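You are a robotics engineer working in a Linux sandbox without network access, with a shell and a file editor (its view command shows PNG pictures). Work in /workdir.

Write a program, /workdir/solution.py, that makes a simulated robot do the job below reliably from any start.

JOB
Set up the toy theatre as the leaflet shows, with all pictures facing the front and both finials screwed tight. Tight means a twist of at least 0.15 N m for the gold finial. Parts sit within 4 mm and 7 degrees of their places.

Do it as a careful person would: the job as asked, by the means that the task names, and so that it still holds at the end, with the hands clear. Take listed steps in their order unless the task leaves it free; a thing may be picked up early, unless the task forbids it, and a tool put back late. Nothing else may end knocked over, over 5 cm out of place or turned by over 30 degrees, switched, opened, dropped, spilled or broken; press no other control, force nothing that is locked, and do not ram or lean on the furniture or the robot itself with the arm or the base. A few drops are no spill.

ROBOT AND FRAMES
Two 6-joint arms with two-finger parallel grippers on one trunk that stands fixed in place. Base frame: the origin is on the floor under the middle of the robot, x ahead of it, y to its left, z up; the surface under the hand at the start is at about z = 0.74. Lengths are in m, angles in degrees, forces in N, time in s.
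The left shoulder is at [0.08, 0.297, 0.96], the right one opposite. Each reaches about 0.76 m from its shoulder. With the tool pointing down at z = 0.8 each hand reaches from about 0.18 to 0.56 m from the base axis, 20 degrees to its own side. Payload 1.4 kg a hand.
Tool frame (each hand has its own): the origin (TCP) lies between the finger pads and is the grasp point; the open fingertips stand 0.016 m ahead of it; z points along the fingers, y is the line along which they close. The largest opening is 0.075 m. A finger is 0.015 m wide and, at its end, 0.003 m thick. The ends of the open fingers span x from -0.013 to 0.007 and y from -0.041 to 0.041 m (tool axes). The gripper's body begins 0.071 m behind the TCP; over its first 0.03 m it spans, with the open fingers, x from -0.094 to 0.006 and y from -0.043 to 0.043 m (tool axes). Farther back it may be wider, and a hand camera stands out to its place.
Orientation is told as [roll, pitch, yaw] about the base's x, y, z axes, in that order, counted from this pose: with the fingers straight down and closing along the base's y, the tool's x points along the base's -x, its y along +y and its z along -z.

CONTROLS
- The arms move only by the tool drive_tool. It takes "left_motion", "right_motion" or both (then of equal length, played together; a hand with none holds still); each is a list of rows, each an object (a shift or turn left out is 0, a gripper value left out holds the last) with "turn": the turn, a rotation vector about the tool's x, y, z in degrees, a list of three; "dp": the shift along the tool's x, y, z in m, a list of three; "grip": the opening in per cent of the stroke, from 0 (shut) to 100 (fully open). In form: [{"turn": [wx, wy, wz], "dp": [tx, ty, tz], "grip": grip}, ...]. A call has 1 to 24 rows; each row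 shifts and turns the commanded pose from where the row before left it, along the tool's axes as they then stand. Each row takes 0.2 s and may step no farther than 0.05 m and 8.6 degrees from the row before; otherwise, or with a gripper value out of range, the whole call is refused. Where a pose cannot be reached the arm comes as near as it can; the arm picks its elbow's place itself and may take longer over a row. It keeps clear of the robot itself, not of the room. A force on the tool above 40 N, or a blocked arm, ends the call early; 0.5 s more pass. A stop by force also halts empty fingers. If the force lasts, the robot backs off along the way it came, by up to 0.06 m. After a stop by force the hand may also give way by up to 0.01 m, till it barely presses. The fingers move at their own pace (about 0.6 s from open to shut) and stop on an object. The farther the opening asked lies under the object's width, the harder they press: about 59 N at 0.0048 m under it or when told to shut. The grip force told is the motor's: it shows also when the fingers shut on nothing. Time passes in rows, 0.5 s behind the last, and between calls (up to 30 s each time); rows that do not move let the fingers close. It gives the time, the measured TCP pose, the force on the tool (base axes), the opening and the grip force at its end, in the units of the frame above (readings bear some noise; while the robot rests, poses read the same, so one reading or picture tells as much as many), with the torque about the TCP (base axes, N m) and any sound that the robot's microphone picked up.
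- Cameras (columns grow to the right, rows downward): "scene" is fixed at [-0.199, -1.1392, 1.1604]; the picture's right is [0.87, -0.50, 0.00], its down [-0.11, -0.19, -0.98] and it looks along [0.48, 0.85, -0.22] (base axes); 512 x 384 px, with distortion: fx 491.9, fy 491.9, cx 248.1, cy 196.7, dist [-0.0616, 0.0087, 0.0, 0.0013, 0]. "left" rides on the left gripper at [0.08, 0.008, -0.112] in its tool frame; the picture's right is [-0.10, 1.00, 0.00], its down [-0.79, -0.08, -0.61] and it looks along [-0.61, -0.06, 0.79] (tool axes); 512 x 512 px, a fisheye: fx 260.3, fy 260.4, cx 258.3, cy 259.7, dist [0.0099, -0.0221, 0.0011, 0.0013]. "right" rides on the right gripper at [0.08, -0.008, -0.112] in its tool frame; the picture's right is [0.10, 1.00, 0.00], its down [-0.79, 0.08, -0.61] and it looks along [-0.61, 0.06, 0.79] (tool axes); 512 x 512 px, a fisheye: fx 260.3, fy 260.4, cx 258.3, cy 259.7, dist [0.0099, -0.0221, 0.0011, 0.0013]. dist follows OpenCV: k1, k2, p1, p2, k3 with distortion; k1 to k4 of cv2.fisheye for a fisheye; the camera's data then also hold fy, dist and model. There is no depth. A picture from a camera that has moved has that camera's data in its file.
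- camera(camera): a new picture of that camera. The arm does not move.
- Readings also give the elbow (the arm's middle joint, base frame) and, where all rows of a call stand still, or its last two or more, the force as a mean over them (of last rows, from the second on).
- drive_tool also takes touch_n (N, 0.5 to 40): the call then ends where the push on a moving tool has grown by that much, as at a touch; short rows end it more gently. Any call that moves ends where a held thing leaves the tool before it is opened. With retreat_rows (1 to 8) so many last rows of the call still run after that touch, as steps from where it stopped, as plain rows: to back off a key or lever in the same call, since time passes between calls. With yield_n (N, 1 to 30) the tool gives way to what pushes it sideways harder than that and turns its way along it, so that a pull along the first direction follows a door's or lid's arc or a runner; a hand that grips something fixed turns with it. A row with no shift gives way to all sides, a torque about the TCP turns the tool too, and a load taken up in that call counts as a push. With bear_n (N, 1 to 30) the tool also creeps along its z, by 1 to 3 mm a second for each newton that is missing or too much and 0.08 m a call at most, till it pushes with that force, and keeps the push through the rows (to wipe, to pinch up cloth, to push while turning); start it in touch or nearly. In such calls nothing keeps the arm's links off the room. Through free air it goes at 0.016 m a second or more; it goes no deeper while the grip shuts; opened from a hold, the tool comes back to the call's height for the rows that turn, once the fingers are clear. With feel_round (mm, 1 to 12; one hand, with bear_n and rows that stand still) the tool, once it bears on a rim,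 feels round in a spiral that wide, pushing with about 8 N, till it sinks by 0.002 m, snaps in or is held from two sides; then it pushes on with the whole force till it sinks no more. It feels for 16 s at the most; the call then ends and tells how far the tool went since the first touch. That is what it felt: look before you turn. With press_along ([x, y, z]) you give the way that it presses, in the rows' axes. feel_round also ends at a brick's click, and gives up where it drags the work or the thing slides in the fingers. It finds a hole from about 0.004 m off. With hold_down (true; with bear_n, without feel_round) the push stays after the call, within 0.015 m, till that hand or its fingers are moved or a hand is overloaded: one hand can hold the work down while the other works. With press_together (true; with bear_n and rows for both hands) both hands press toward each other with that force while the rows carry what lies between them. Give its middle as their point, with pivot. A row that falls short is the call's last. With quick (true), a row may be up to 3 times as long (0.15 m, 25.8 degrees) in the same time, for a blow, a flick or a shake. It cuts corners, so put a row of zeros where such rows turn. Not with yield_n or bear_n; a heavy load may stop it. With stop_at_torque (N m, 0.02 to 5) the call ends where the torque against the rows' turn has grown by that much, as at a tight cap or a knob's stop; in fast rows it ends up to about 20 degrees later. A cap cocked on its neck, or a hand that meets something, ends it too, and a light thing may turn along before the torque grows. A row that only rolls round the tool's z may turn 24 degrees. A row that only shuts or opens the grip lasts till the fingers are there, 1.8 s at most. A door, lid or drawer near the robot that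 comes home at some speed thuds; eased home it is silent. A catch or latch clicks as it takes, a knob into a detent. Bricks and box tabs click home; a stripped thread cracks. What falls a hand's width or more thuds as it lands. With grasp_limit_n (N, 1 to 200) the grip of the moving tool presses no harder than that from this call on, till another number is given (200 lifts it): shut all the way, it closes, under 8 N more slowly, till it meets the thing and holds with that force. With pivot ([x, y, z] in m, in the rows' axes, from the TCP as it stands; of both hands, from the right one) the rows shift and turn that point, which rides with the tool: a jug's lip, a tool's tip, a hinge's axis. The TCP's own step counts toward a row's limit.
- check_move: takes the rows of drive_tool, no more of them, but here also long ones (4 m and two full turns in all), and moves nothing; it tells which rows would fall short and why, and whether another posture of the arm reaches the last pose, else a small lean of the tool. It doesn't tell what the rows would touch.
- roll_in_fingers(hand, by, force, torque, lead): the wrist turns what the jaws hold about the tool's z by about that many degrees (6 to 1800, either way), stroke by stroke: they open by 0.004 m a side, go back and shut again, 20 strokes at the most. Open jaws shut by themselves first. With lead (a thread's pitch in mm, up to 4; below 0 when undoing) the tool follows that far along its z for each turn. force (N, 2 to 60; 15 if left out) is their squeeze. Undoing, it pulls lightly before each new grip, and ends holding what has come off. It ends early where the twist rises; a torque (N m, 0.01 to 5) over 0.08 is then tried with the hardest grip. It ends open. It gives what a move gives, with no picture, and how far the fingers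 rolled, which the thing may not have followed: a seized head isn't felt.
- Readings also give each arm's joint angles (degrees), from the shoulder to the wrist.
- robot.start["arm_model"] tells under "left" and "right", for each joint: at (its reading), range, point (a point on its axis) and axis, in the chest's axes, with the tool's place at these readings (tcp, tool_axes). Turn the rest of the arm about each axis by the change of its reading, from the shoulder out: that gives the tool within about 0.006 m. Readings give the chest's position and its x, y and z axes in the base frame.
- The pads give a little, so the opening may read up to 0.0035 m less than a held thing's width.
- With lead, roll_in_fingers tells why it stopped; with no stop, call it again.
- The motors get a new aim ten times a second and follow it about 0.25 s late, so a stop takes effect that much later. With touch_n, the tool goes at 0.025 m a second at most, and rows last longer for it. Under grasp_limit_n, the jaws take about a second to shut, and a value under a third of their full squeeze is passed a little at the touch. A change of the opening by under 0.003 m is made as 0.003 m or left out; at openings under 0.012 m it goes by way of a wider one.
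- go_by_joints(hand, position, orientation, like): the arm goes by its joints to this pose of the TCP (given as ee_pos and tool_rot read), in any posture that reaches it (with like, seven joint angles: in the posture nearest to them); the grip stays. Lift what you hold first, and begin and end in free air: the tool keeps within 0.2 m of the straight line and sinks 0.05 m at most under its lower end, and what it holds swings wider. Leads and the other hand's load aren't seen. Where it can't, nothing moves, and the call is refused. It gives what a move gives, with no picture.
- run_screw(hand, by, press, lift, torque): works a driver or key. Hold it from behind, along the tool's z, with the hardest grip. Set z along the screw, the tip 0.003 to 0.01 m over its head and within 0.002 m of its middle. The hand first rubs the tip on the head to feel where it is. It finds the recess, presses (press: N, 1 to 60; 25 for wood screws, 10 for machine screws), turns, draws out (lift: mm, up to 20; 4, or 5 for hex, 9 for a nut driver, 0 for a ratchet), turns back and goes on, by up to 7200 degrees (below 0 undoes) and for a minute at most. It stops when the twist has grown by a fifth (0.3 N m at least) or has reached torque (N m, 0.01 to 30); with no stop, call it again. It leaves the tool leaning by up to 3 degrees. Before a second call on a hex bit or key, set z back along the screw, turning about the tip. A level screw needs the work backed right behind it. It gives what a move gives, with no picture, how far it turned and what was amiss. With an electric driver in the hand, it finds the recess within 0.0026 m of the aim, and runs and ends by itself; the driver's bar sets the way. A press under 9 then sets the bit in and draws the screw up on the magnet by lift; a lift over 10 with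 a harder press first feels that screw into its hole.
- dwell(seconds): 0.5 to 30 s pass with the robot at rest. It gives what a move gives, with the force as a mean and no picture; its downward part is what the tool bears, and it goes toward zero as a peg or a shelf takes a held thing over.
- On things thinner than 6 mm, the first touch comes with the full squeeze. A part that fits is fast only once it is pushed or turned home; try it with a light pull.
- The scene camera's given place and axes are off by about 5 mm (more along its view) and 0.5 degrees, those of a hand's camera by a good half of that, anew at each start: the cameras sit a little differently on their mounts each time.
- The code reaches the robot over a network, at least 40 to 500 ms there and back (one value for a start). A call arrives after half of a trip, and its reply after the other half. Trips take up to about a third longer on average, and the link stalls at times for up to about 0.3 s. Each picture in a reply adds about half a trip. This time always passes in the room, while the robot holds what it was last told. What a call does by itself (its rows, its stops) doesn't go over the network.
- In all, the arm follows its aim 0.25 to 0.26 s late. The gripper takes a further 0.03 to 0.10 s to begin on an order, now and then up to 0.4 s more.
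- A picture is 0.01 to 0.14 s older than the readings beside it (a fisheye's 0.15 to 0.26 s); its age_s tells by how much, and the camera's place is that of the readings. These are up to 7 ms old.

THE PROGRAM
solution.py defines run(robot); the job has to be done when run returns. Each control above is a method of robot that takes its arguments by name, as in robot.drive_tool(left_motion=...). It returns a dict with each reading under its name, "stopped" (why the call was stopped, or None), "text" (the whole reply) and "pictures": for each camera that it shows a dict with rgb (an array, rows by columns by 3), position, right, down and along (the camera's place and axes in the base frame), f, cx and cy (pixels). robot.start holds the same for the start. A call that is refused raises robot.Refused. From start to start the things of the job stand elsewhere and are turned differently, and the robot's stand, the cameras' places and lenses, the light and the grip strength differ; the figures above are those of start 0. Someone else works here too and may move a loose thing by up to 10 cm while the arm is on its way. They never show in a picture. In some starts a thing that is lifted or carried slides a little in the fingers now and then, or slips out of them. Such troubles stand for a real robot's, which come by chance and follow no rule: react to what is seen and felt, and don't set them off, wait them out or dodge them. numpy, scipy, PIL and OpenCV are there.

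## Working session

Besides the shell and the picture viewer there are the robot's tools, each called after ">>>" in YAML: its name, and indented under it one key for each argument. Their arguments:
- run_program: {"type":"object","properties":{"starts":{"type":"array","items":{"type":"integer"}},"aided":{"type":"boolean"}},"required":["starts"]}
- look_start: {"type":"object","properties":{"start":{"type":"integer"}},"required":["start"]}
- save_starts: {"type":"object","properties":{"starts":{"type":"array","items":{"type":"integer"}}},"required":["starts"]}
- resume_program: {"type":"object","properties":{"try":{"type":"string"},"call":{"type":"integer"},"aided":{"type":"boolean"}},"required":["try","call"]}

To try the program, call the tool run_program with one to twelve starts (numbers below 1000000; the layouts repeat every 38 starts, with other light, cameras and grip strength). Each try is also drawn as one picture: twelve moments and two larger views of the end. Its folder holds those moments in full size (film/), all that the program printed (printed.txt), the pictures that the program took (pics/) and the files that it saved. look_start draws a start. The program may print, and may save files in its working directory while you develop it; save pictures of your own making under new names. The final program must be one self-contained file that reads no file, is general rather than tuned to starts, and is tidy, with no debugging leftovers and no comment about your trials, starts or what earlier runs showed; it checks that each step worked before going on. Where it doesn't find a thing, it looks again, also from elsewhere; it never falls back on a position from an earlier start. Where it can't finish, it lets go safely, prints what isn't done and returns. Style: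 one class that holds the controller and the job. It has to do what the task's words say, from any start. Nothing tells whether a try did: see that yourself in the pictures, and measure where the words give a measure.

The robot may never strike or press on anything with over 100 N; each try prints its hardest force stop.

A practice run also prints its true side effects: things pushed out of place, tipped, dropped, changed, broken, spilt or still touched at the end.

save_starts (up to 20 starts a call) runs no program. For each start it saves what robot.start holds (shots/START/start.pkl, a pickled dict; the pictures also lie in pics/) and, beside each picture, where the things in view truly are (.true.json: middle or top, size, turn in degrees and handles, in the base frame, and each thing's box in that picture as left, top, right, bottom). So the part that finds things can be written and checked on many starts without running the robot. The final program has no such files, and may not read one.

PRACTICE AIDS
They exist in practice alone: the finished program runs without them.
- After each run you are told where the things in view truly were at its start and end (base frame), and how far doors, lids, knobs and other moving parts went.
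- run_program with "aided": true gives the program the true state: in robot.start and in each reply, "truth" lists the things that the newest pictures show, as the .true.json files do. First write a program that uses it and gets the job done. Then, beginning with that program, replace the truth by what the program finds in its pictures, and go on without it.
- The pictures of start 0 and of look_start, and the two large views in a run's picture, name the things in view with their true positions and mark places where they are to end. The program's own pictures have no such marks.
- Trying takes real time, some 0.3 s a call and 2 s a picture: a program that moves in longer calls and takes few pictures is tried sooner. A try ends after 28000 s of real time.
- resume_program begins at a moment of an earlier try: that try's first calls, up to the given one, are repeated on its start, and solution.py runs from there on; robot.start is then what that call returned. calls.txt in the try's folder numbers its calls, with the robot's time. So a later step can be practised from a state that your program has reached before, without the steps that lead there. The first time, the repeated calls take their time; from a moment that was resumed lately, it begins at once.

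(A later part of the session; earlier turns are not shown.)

View /workdir/tmp/a.png

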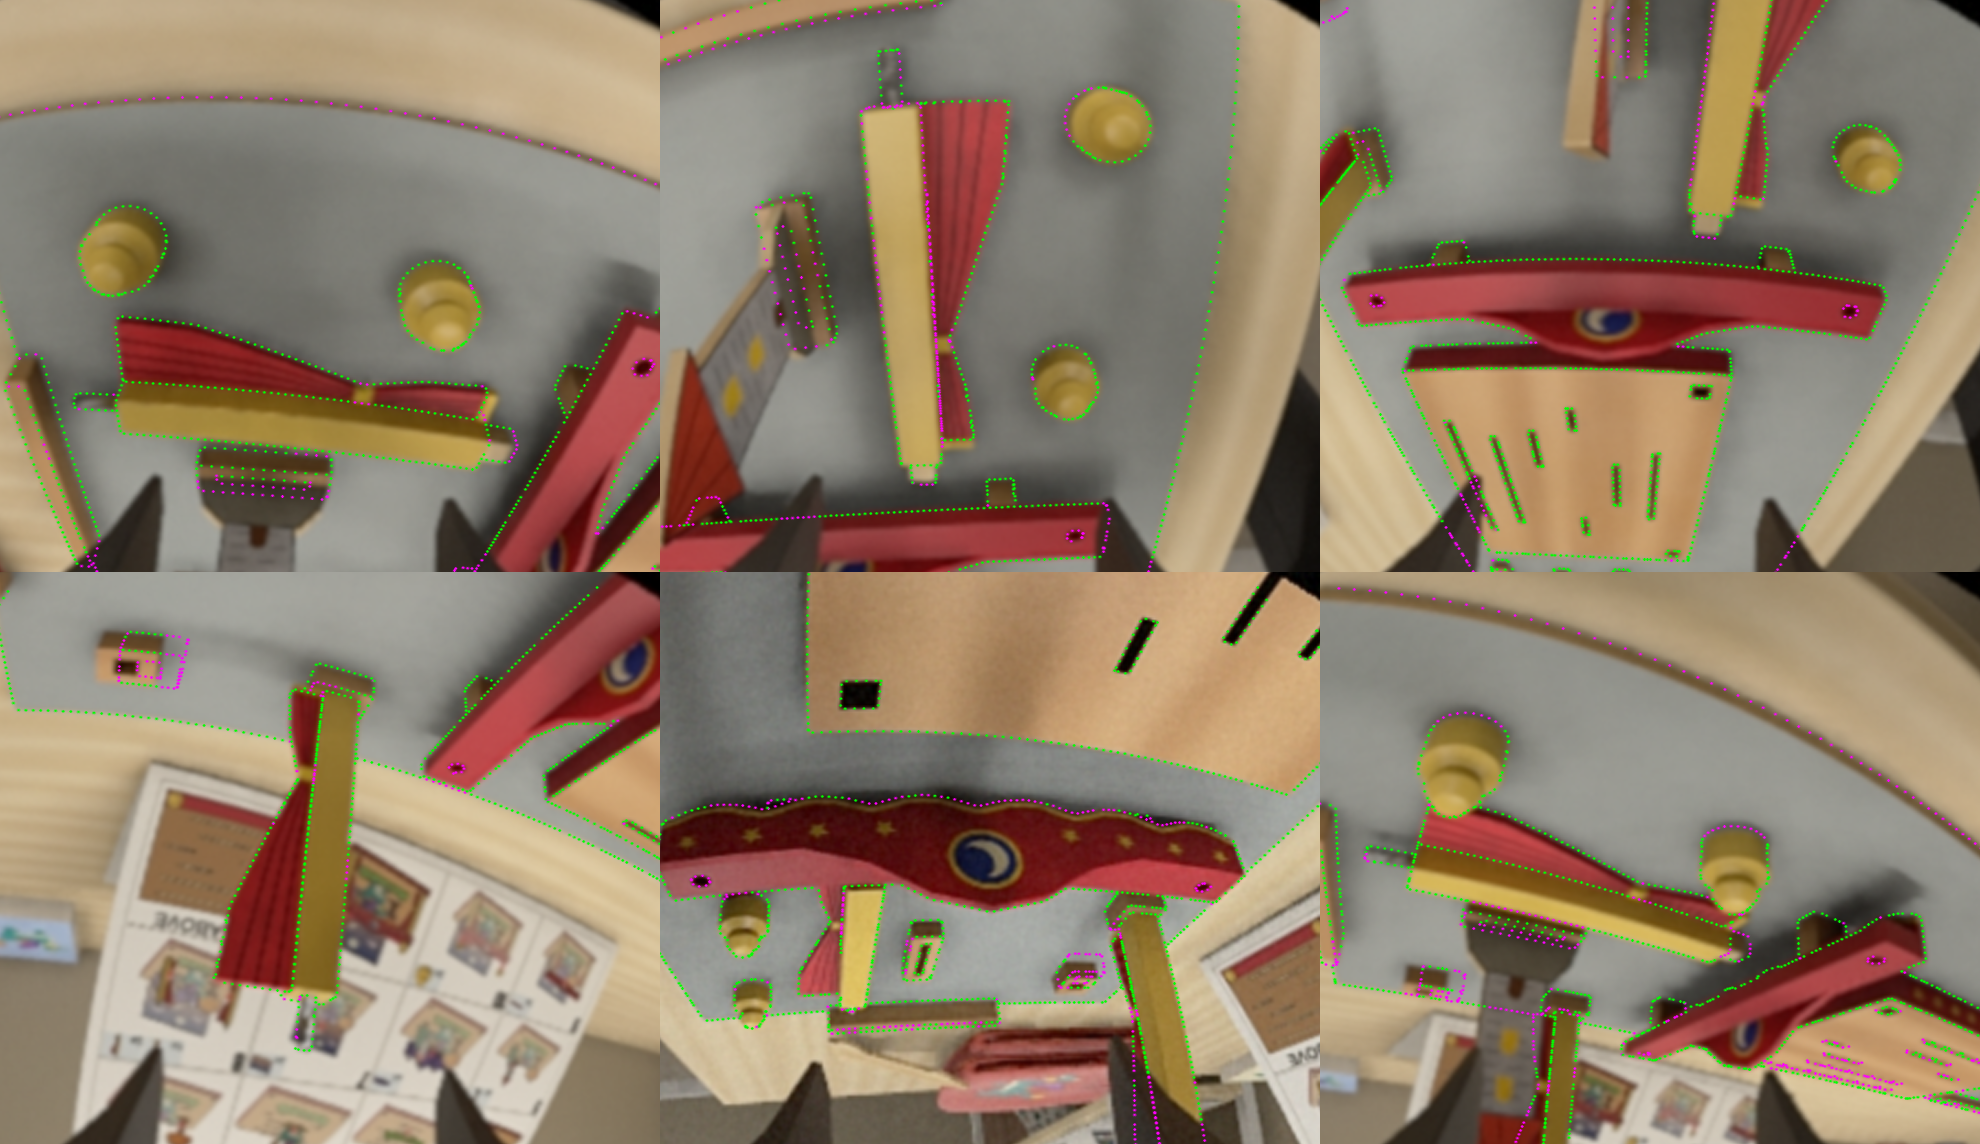

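```bash
cd /workdir && ls -la . dev tmp runs
```

```text
.:
total 40
drwxr-xr-x  8 agent agent 4096 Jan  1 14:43 .
drwxr-xr-x 22 root  root  4096 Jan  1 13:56 ..
drwxr-xr-x  3 agent agent 4096 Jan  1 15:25 dev
drwxr-xr-x  2 agent agent 4096 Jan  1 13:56 pics
drwxr-xr-x  8 agent agent 4096 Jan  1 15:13 runs
drwxr-xr-x 40 agent agent 4096 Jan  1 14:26 shots
-rw-r--r--  1 agent agent 2405 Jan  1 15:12 solution.py
drwxr-xr-x  3 agent agent 4096 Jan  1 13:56 start0
drwxr-xr-x  2 agent agent 4096 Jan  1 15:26 tmp

dev:
total 56
drwxr-xr-x 3 agent agent  4096 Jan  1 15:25 .
drwxr-xr-x 8 agent agent  4096 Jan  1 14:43 ..
drwxr-xr-x 2 agent agent  4096 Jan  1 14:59 __pycache__
-rw-r--r-- 1 agent agent  5362 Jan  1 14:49 base.py
-rw-r--r-- 1 agent agent  1408 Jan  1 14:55 dbg.py
-rw-r--r-- 1 agent agent  3930 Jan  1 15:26 kit.py
-rw-r--r-- 1 agent agent  3087 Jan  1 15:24 mfit.py
-rw-r--r-- 1 agent agent  2236 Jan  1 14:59 quick.py
-rw-r--r-- 1 agent agent 15595 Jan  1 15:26 see.py
-rw-r--r-- 1 agent agent  2901 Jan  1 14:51 vis.py

runs:
total 32
drwxr-xr-x 8 agent agent 4096 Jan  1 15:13 .
drwxr-xr-x 8 agent agent 4096 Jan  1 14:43 ..
drwxr-xr-x 3 agent agent 4096 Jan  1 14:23 002_start1
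drwxr-xr-x 4 agent agent 4096 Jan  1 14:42 004_start8
drwxr-xr-x 4 agent agent 4096 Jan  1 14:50 005_start23
drwxr-xr-x 4 agent agent 4096 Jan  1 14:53 006_start23
drwxr-xr-x 4 agent agent 4096 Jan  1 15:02 007_start8
drwxr-xr-x 4 agent agent 4096 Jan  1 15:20 008_start8

tmp:
total 91560
drwxr-xr-x 2 agent agent     4096 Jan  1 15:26 .
drwxr-xr-x 8 agent agent     4096 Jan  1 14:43 ..
-rw-r--r-- 1 agent agent  2362697 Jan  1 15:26 a.png
-rw-r--r-- 1 agent agent  2287478 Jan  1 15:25 b.png
-rw-r--r-- 1 agent agent     1489 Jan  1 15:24 board1.0.pkl
-rw-r--r-- 1 agent agent     1489 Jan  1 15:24 board2.2.pkl
-rw-r--r-- 1 agent agent  9462984 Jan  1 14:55 loc23.pkl
-rw-r--r-- 1 agent agent 79580683 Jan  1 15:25 loc8.pkl
-rw-r--r-- 1 agent agent      623 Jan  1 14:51 m1.py
-rw-r--r-- 1 agent agent     1209 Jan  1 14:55 m2.py
-rw-r--r-- 1 agent agent      431 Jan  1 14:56 m3.py
-rw-r--r-- 1 agent agent     1993 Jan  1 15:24 m4.py
-rw-r--r-- 1 agent agent     1237 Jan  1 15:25 m5.py
-rw-r--r-- 1 agent agent      932 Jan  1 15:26 m6.py
-rw-r--r-- 1 agent agent      724 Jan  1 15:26 m7.py
-rw-r--r-- 1 agent agent     2703 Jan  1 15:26 m8.py
-rw-r--r-- 1 agent agent      565 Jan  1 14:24 mont.py
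```

```bash
cd /workdir && cat dev/see.py && cat dev/kit.py
```

```text
import time
from types import SimpleNamespace as Thing

import cv2
import numpy as np
from scipy import ndimage
from scipy.spatial import cKDTree
from scipy.spatial.transform import Rotation

MM, DEG = 1e-3, np.pi / 180
X, Y, Z = np.eye(3)


# ---------------------------------------------------------------- poses

def spin(vector):
    return cv2.Rodrigues(np.asarray(vector, float))[0]


def spin_of(matrix):
    return Rotation.from_matrix(matrix).as_rotvec()


def pose(place=(0, 0, 0), axes=np.eye(3)):
    result = np.eye(4)
    result[:3, :3], result[:3, 3] = axes, place
    return result


def inverse(frame):
    return pose(-frame[:3, :3].T @ frame[:3, 3], frame[:3, :3].T)


def apply(frame, points):
    return np.asarray(points, float) @ frame[:3, :3].T + frame[:3, 3]


def nudge(frame, twist):
    """The frame shifted and turned in its own axes."""
    return frame @ pose(twist[:3], spin(twist[3:]))


def twist_to(frame, goal):
    step = inverse(frame) @ goal
    return np.r_[step[:3, 3], spin_of(step[:3, :3])]


def unit(vectors):
    return vectors / (np.linalg.norm(vectors, axis=-1, keepdims=True) + 1e-12)


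def spread(shift, turn):
    """A pose's uncertainty from standard deviations in mm and degrees."""
    return np.diag(np.r_[np.ones(3) * shift * MM, np.ones(3) * turn * DEG])


# ---------------------------------------------------------------- solids

PAINTS = {
    'unknown': (128, 128, 128), 'table': (205, 175, 125), 'board': (135, 138, 135), 'wood': (205, 150, 100),
    'hole': (25, 18, 12), 'red': (160, 35, 42), 'gold': (195, 155, 50), 'steel': (130, 125, 120),
    'ply': (205, 175, 130), 'rack': (165, 115, 65), 'hand': (35, 32, 30), 'green': (55, 85, 35),
    'purple': (55, 35, 85), 'orange': (140, 75, 20), 'pine': (25, 60, 35), 'teal': (25, 90, 85), 'bark': (65, 42, 25),
    'rock': (80, 72, 60), 'wall': (115, 108, 105), 'dusk': (70, 55, 70), 'blue': (25, 30, 95),
}
PAINT = {name: index for index, name in enumerate(PAINTS)}


def triangulate(outline):
    """Index triples that cover a simple polygon."""
    def turn(a, b, c):
        return (b[0] - a[0]) * (c[..., 1] - a[1]) - (b[1] - a[1]) * (c[..., 0] - a[0])
    left = list(range(len(outline)))
    if cv2.contourArea(outline.astype(np.float32), True) < 0:
        left.reverse()
    triples = []
    while len(left) > 2:
        for k in range(len(left)):
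            ear = [left[k - 2], left[k - 1], left[k]]
            a, b, c = outline[ear]
            rest = outline[[i for i in left if i not in ear]].reshape(-1, 2)
            if turn(a, b, c) > 0 and not ((turn(a, b, rest) >= 0) & (turn(b, c, rest) >= 0)
                                          & (turn(c, a, rest) >= 0)).any():
                break
        triples.append(ear)
        left.remove(ear[1])
    return triples


def loft(first, second, paint, caps=None, outline=None, exact=True):
    """A solid between two rings of points (mm); its edges are measured in pictures only if exact."""
    first, second = np.array(first, float) * MM, np.array(second, float) * MM
    count = len(first)
    fan = triangulate(outline) if outline is not None else [(0, k, k + 1) for k in range(1, count - 1)]
    after = np.roll(np.arange(count), -1)
    faces = np.concatenate([first[np.array(fan)], second[np.array(fan)],
                            np.stack([first, first[after], second[after]], 1),
                            np.stack([first, second[after], second], 1)])
    caps = caps or (paint, paint)
    paints = np.repeat([PAINT[caps[0]], PAINT[caps[1]], PAINT[paint]], [len(fan), len(fan), 2 * count])
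    edges = np.concatenate([np.stack(pair, 1) for pair in
                            ((first, first[after]), (second, second[after]), (first, second))])
    return faces, paints, edges if exact else edges[:0]


def prism(outline, axis, low, high, paint, caps=None, exact=True):
    outline = np.array(outline, float).reshape(-1, 2)
    return loft(np.insert(outline, axis, low, 1), np.insert(outline, axis, high, 1), paint, caps, outline, exact)


def box(xs, ys, zs, paint, top=None, exact=True):
    return prism([(xs[0], ys[0]), (xs[1], ys[0]), (xs[1], ys[1]), (xs[0], ys[1])], 2, *zs, paint,
                 (paint, top or paint), exact)


def ring(radius, z, middle=(0, 0), sides=16):
    angles = np.arange(sides) * 2 * np.pi / sides
    return np.c_[middle[0] + radius * np.cos(angles), middle[1] + radius * np.sin(angles), np.full(sides, z)]


def shape(*solids, pitch=2.5 * MM):
    """Joins solids into a model: faces, and points with directions along the edges."""
    faces, paints, edges = (np.concatenate(each) for each in zip(*solids))
    counts = np.maximum(1, np.round(np.linalg.norm(edges[:, 1] - edges[:, 0], axis=1) / pitch)).astype(int)
    share = np.concatenate([(np.arange(n) + 0.5) / n for n in counts] + [[]])[:, None]
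    edges = np.repeat(edges, counts, 0)
    return Thing(faces=faces, paints=paints, points=edges[:, 0] * (1 - share) + edges[:, 1] * share,
                 runs=unit(edges[:, 1] - edges[:, 0]))


def cast(origin, rays, faces):
    """The nearest face (-1: none) and its distance along each ray."""
    corners = faces - origin
    walls = np.cross(corners, np.roll(corners, -1, 1))
    volume = np.sum(corners[:, 0] * walls[:, 1], 1)
    walls = (walls * np.sign(volume)[:, None, None]).astype(np.float32)
    nearest, depth = np.full(len(rays), -1), np.full(len(rays), 9.0)
    for start in range(0, len(rays), 2000):
        some = rays[start:start + 2000].astype(np.float32)
        inside = (some @ walls[:, 0].T > 0) & (some @ walls[:, 1].T >= 0) & (some @ walls[:, 2].T >= 0)
        ray, face = np.divmod(np.flatnonzero(inside), len(faces))
        far = np.abs(volume[face]) / np.sum(some[ray] * walls[face].sum(1), 1)
        order = np.argsort(-far)
        nearest[start + ray[order]], depth[start + ray[order]] = face[order], far[order]
    return nearest, depth


# ---------------------------------------------------------------- frames and pictures

def frame(name, parent, place, model=None):
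    """A node of the scene: its pose in its parent's axes, and what it looks like."""
    return Thing(name=name, parent=parent, pose=place, model=model)


def world(node):
    return node.pose if node.parent is None else world(node.parent) @ node.pose


def tone(rgb):
    """Two hues that shading doesn't change, and the brightness."""
    red, green, blue = np.moveaxis(np.log(np.maximum(rgb, 0) + 12.0), -1, 0)
    return np.stack([red - green, blue - green, 0.2 * (red + green + blue)], -1)


TONES = tone(np.array(list(PAINTS.values()), float))


def make_view(picture, eye):
    rgb = picture['rgb'].astype(np.float32)
    return Thing(eye=eye, rgb=cv2.GaussianBlur(rgb, (0, 0), 0.6), focal=np.array([picture['f'], picture['fy']]),
                 centre=np.array([picture['cx'], picture['cy']]), lens=np.r_[picture['dist'][3::-1], 1.0])


def to_pixels(view, points):
    """Pixels of points given in the camera's axes (fisheye)."""
    radius = np.hypot(points[..., 0], points[..., 1]) + 1e-12
    angle = np.arctan2(radius, points[..., 2])
    return points[..., :2] * (angle * np.polyval(view.lens, angle ** 2) / radius)[..., None] * view.focal + view.centre


def project(view, points):
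    return to_pixels(view, apply(inverse(world(view.eye)), points))


def to_rays(view, pixels):
    """World directions of pixels."""
    flat = (pixels - view.centre) / view.focal
    radius = np.linalg.norm(flat, axis=-1, keepdims=True)
    angle = radius
    for _ in range(6):
        angle = radius / np.polyval(view.lens, np.minimum(angle, 1.4) ** 2)
    return np.concatenate([unit(flat) * np.sin(angle), np.cos(angle)], -1) @ world(view.eye)[:3, :3].T


def in_picture(view, pixels, margin=4):
    return ((pixels > margin) & (pixels < np.array(view.rgb.shape[1::-1]) - 1 - margin)).all(-1) & (
        np.linalg.norm(pixels - view.centre, axis=-1) < 1.08 * view.focal[0] - margin)


def sample(image, pixels):
    pixels = pixels.astype(np.float32)
    return cv2.remap(image, pixels[..., 0], pixels[..., 1], cv2.INTER_CUBIC, borderMode=cv2.BORDER_REPLICATE)


def look_along(view, pixels, nodes):
    """What the model shows at these pixels: the index of the node (-1: none), the paint and the distance."""
    faces = np.concatenate([apply(world(node), node.model.faces) for node in nodes])
    owners = np.concatenate([np.full(len(node.model.faces), k) for k, node in enumerate(nodes)] + [[-1]])
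    paints = np.concatenate([node.model.paints for node in nodes] + [[PAINT['unknown']]])
    face, depth = cast(world(view.eye)[:3, 3], to_rays(view, pixels), faces)
    return owners[face], paints[face], depth


def outlines(view, nodes, wanted):
    """The visible points of the wanted nodes' edges at which two different paints meet."""
    found = []
    for node in wanted:
        points = apply(inverse(world(view.eye)) @ world(node), node.model.points)
        runs = node.model.runs @ (inverse(world(view.eye)) @ world(node))[:3, :3].T
        pixels = to_pixels(view, points)
        along = to_pixels(view, points + MM * runs) - pixels
        keep = np.flatnonzero(in_picture(view, pixels) & (np.linalg.norm(along, axis=1) > 0.12))
        found.append((np.full(len(keep), [n is node for n in nodes].index(True)), node.model.points[keep],
                      pixels[keep], unit(along[keep, ::-1] * (1, -1)), np.linalg.norm(points[keep], axis=1)))
    owner, points, pixels, normals, depth = (np.concatenate(each) for each in zip(*found))
    owners, paints, depths = (each.reshape(2, -1) for each in
                              look_along(view, np.r_[pixels - 0.6 * normals, pixels + 0.6 * normals], nodes))
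    own = (owners == owner) & (np.abs(depths - depth) < 0.006 + 0.03 * depth)
    hidden = (depths < depth - 0.003) & ~own
    keep = np.flatnonzero(own.any(0) & ~hidden.any(0) & (paints[0] != paints[1]))
    cells = np.c_[np.round(pixels[keep] / 2.5), paints[:, keep].T]
    keep = keep[np.sort(np.unique(cells, axis=0, return_index=True)[1])]
    return Thing(view=view, owner=owner[keep], points=points[keep], pixels=pixels[keep], normals=normals[keep],
                 paints=paints[:, keep], nodes=nodes)


def find_steps(marks, reach, most=5):
    """Searches the picture across each outline point for steps in colour like the expected one."""
    offsets = np.arange(-reach - 2, reach + 2.1, 0.5)
    lines = marks.pixels[:, None] + offsets[:, None] * marks.normals[:, None]
    along = marks.normals[:, None, ::-1] * (1, -1)
    colours = sum(sample(marks.view.rgb, lines + side * along) for side in (-1, 0, 1)) / 3
    light = np.maximum(colours, 0) ** GAMMA
    slope = light[:, 5:-1] - light[:, 1:-5] if WIDE else light[:, 4:-2] - light[:, 2:-4]
    slope = np.linalg.norm(slope - 0.6 * slope.mean(-1, keepdims=True), axis=-1)
    before, here, after = slope[:, :-2], slope[:, 1:-1], slope[:, 2:]
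    peak = (here > before) & (here >= after)
    places = offsets[4:-4] + 0.25 * peak * (after - before) / (2 * here - before - after + 1e-9)
    tones = tone(colours)
    seen = tones[:, 8:] - tones[:, :-8] if WIDE else tones[:, 7:-1] - tones[:, 1:-7]
    expected = (TONES[marks.paints[1]] - TONES[marks.paints[0]])[:, None]
    size = np.linalg.norm(seen, axis=-1)
    alike = np.clip(np.sum(unit(seen) * unit(expected), -1), 0, 1) ** 2
    alike[(marks.paints == PAINT['unknown']).any(0)] = 0.5
    enough = np.clip(0.3 * np.linalg.norm(expected, axis=-1), 0.08, 0.3)
    merit = peak * alike * size ** 2 / (size ** 2 + enough ** 2) * in_picture(marks.view, lines[:, 4:-4], 1)
    best = np.argsort(-merit, 1)[:, :most]
    return np.take_along_axis(places, best, 1), np.take_along_axis(merit, best, 1)


GAMMA, WIDE = 1.5, False


def offsets_of(all_marks):
    """How far across its edge each outline point now lies from where it was marked (pixels)."""
    result = []
    for marks in all_marks:
        back = inverse(world(marks.view.eye))
        poses = np.array([back @ world(node) for node in marks.nodes])[marks.owner]
        points = np.einsum('nij,nj->ni', poses[:, :3, :3], marks.points) + poses[:, :3, 3]
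        result.append(np.sum((to_pixels(marks.view, points) - marks.pixels) * marks.normals, 1))
    return np.concatenate(result)


def fit(views, nodes, wanted, free, rounds=3):
    """Moves the free frames, given as (node, uncertainty), till the wanted nodes' outlines lie on the pictures' edges.

    Returns for each wanted node the number of its outline points and the share of them that was found."""
    starts = [node.pose for node, _ in free]
    ends = np.cumsum([doubt.shape[1] for _, doubt in free])

    def place(values):
        for (node, doubt), start, some in zip(free, starts, np.split(values, ends[:-1])):
            node.pose = nudge(start, doubt @ some)

    values, unity = np.zeros(ends[-1]), np.eye(ends[-1])
    chance = np.random.default_rng(0)
    covariance = unity
    for round_ in range(rounds):
        all_marks = [marks for marks in (outlines(view, nodes, wanted) for view in views) if len(marks.owner)]
        if not all_marks:
            return Thing(count={node.name: 0 for node in wanted}, share={node.name: 0 for node in wanted},
                         covariance=unity, values=values, marks=[])
        slopes = []
        for step in unity:
            place(values + 0.01 * step)
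            slopes.append(offsets_of(all_marks) / 0.01)
        slopes = np.array(slopes).T
        doubt = np.linalg.norm(slopes, axis=1) * 0.25 ** round_
        reach = int(np.clip(2.5 * np.percentile(doubt, 85), 3, 45))
        steps, merits = (np.concatenate(each) for each in zip(*(find_steps(marks, reach) for marks in all_marks)))
        owner = np.concatenate([marks.owner for marks in all_marks])

        def settle(change, widths):
            for width in widths:
                misses = steps - (slopes @ change)[:, None]
                weights = merits * np.exp(-0.5 * (misses / width) ** 2)
                total = weights.sum(1)
                trust = total / (total + 0.1) * np.minimum(1, total + 0.3) / (2 * width) ** 2
                normal = slopes.T @ (trust[:, None] * slopes) + unity
                pull = slopes.T @ (trust * np.sum(weights * misses, 1) / (total + 1e-9))
                change = change + np.linalg.solve(normal, pull - values - change)
            return weights.max(1).sum() - np.sum((values + change) ** 2), change, normal, misses

        tries = [(0 * values, reach / 2), (0 * values, 1.5)]
        if round_ == 0 and reach > 4:
            guesses = chance.normal(size=(1500, len(values)))
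            some = chance.permutation(len(steps))[:300]
            misses = steps[some] - (guesses @ slopes[some].T)[..., None]
            worth = np.max(merits[some] * np.exp(-0.5 * (misses / (reach / 8 + 1)) ** 2), -1).sum(1)
            tries += [(guess, reach / 8 + 1) for guess in guesses[np.argsort(-worth)[:10]]]
        _, change, normal, misses = max((settle(guess, np.geomspace(width, 0.8, 12)) for guess, width in tries),
                                        key=lambda each: each[0])
        values, covariance = values + change, np.linalg.inv(normal)
        place(values)
    found = ((np.abs(misses) < 1.2) & (merits > 0.15)).any(1)
    mine = {node.name: owner == [n is node for n in nodes].index(True) for node in wanted}
    return Thing(count={name: int(own.sum()) for name, own in mine.items()},
                 share={name: float(found[own].sum() / max(1, own.sum())) for name, own in mine.items()},
                 covariance=covariance, values=values, marks=all_marks, found=found)
from see import *


# ---------------------------------------------------------------- the kit (mm)
# Stage axes: origin in the middle of its top, x away from the audience, y to the audience's left, z up.
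# The board's axes are those that the stage has where it is delivered.

SLOTS = {  # the slot in the stage (x, y, length) and the rack on the board (x, y)
    'flower bank': ((-50, 0, 84), (-137, 250)),
    'creature': ((-26, -2, 52), (-83, 250)),
    'pine tree': ((-2, -72, 20), (-27, 200)),
    'oak tree': ((-2, 58, 28), (-27, 300)),
    'tower': ((22, -42, 38), (-30, -285)),
    'mountain': ((46, 0, 110), (31, 250)),
    'night sky': ((70, 0, 140), (89, 250)),
}
POST_HOLES = {'left post': (-70, 100), 'right post': (-70, -100)}


def around(middle, half):
    return middle - half, middle + half


def stage_model():
    openings = [(x, y, 2.2, length / 2) for (x, y, length), _ in SLOTS.values()]
    openings += [(x, y, 5.1, 5.1) for x, y in POST_HOLES.values()]
    return shape(box((-84, 84), (-114, 114), (-18, 0), 'red', 'wood'),
                 *[box(around(x, a), around(y, b), (0, 0.02), 'hole') for x, y, a, b in openings])


def board_model():
    solids = [box((-175, 125), (-380, 380), (-24, -18), 'board')]
    solids += [box((-85, 35), around(y, 4), (-18, 0), 'rack', 'wood') for y in (-374, 374)]
    for (_, _, length), (x, y) in SLOTS.values():
        solids += [box(around(x, 8), around(y, length / 2 + 8), (-18, -8), 'rack', 'wood'),
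                   box(around(x, 2.4), around(y, length / 2), (-8, -7.98), 'hole')]
    return shape(*solids, pitch=4 * MM)


def table_model():
    return shape(box((-230, 600), (-800, 800), (-50, -24), 'table', exact=False))


def mirrored(*half):
    """A whole outline from the y, z pairs of its left half."""
    half = np.reshape(half, (-1, 2))
    return np.r_[half, (half[::-1] * (-1, 1))[half[::-1, 0] != 0]]


CUTOUTS = {  # painted patches as y, z pairs from the middle of the tab's lower edge
    'flower bank': [('green', (70, 10, 69, 22, 65, 30, 56, 35, 47, 33, 40.5, 26, 35, 29.5, 26, 31, 18, 29, 13, 24.5,
                               7, 28, 0, 29, -8, 28, -14, 24.5, -19, 30, -28, 32, -36, 30, -41, 27, -46, 34, -55, 37,
                               -64, 33, -69, 23, -70, 10))],
    'creature': [('ply', (21, 17, 21.5, 34.5, 27, 37, 30, 44, 29.5, 52, 24, 57, 28, 63, 34, 64, 34, 72, 44, 73, 45.5, 79,
                          30, 87.5, 26.5, 88, 22, 99, 18.5, 88, 15, 85, 12, 77, 6, 85, -4, 88.5, -18, 89, -14.5, 75, -9, 73.5,
                          -9, 66, -14.5, 66, -17, 62, -30.5, 66, -26.5, 77, -28.5, 86, -37.5, 90, -45, 86, -47.5, 78, -37, 60,
                          -30, 55, -29.5, 44, -24, 35, -21, 17)),
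                 ('bark', mirrored(37, 10, 32, 17)),
                 ('teal', (19, 17, 21, 34.5, 10.5, 34.5, 12, 17)),
                 ('teal', (25, 41, 25, 55, -17, 56, -18, 60.5, -29, 62, -33, 68, -38.5, 68, -34, 59, -25, 55, -29, 48, -28, 41,
                           -23, 35.5, -23.5, 29, -19.5, 17, -12, 17, -12, 23, -6.5, 31, -7, 34.5, -16, 35.5, -5, 40, 12, 42)),
                 ('purple', (11.5, 56, 10.5, 71, 5, 83, -5, 87, -17, 88, -13, 76, -8, 74, -7.5, 56))],
    'pine tree': [('pine', mirrored(22.5, 28, 13, 48.3, 19.5, 48.3, 10.5, 68, 15.5, 68, 0, 107)),
                  ('bark', mirrored(15, 10, 6, 16, 6, 28))],
    'oak tree': [('orange', mirrored(0, 60, 9, 62.5, 21, 61, 30, 65.5, 34.5, 76, 33, 84, 29.5, 89, 29, 97, 24, 103.5,
                                     15, 106.5, 9, 112.5, 0, 115)),
                 ('bark', mirrored(20, 10, 9.5, 17, 7, 40, 9, 62))],
    'tower': [('rock', mirrored(27, 10, 23, 23, 14, 33)), ('wall', mirrored(14, 33, 14, 92)),
              ('red', mirrored(19, 92, 0, 127))],
    'mountain': [('purple', (90, 10, 90, 45, 72, 62, 56, 50, 30, 78, 8, 60, -18, 90, -50, 54, -69, 72, -90, 50, -90, 10))],
    'night sky': [('dusk', mirrored(92, 10, 92, 138))],
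}
```

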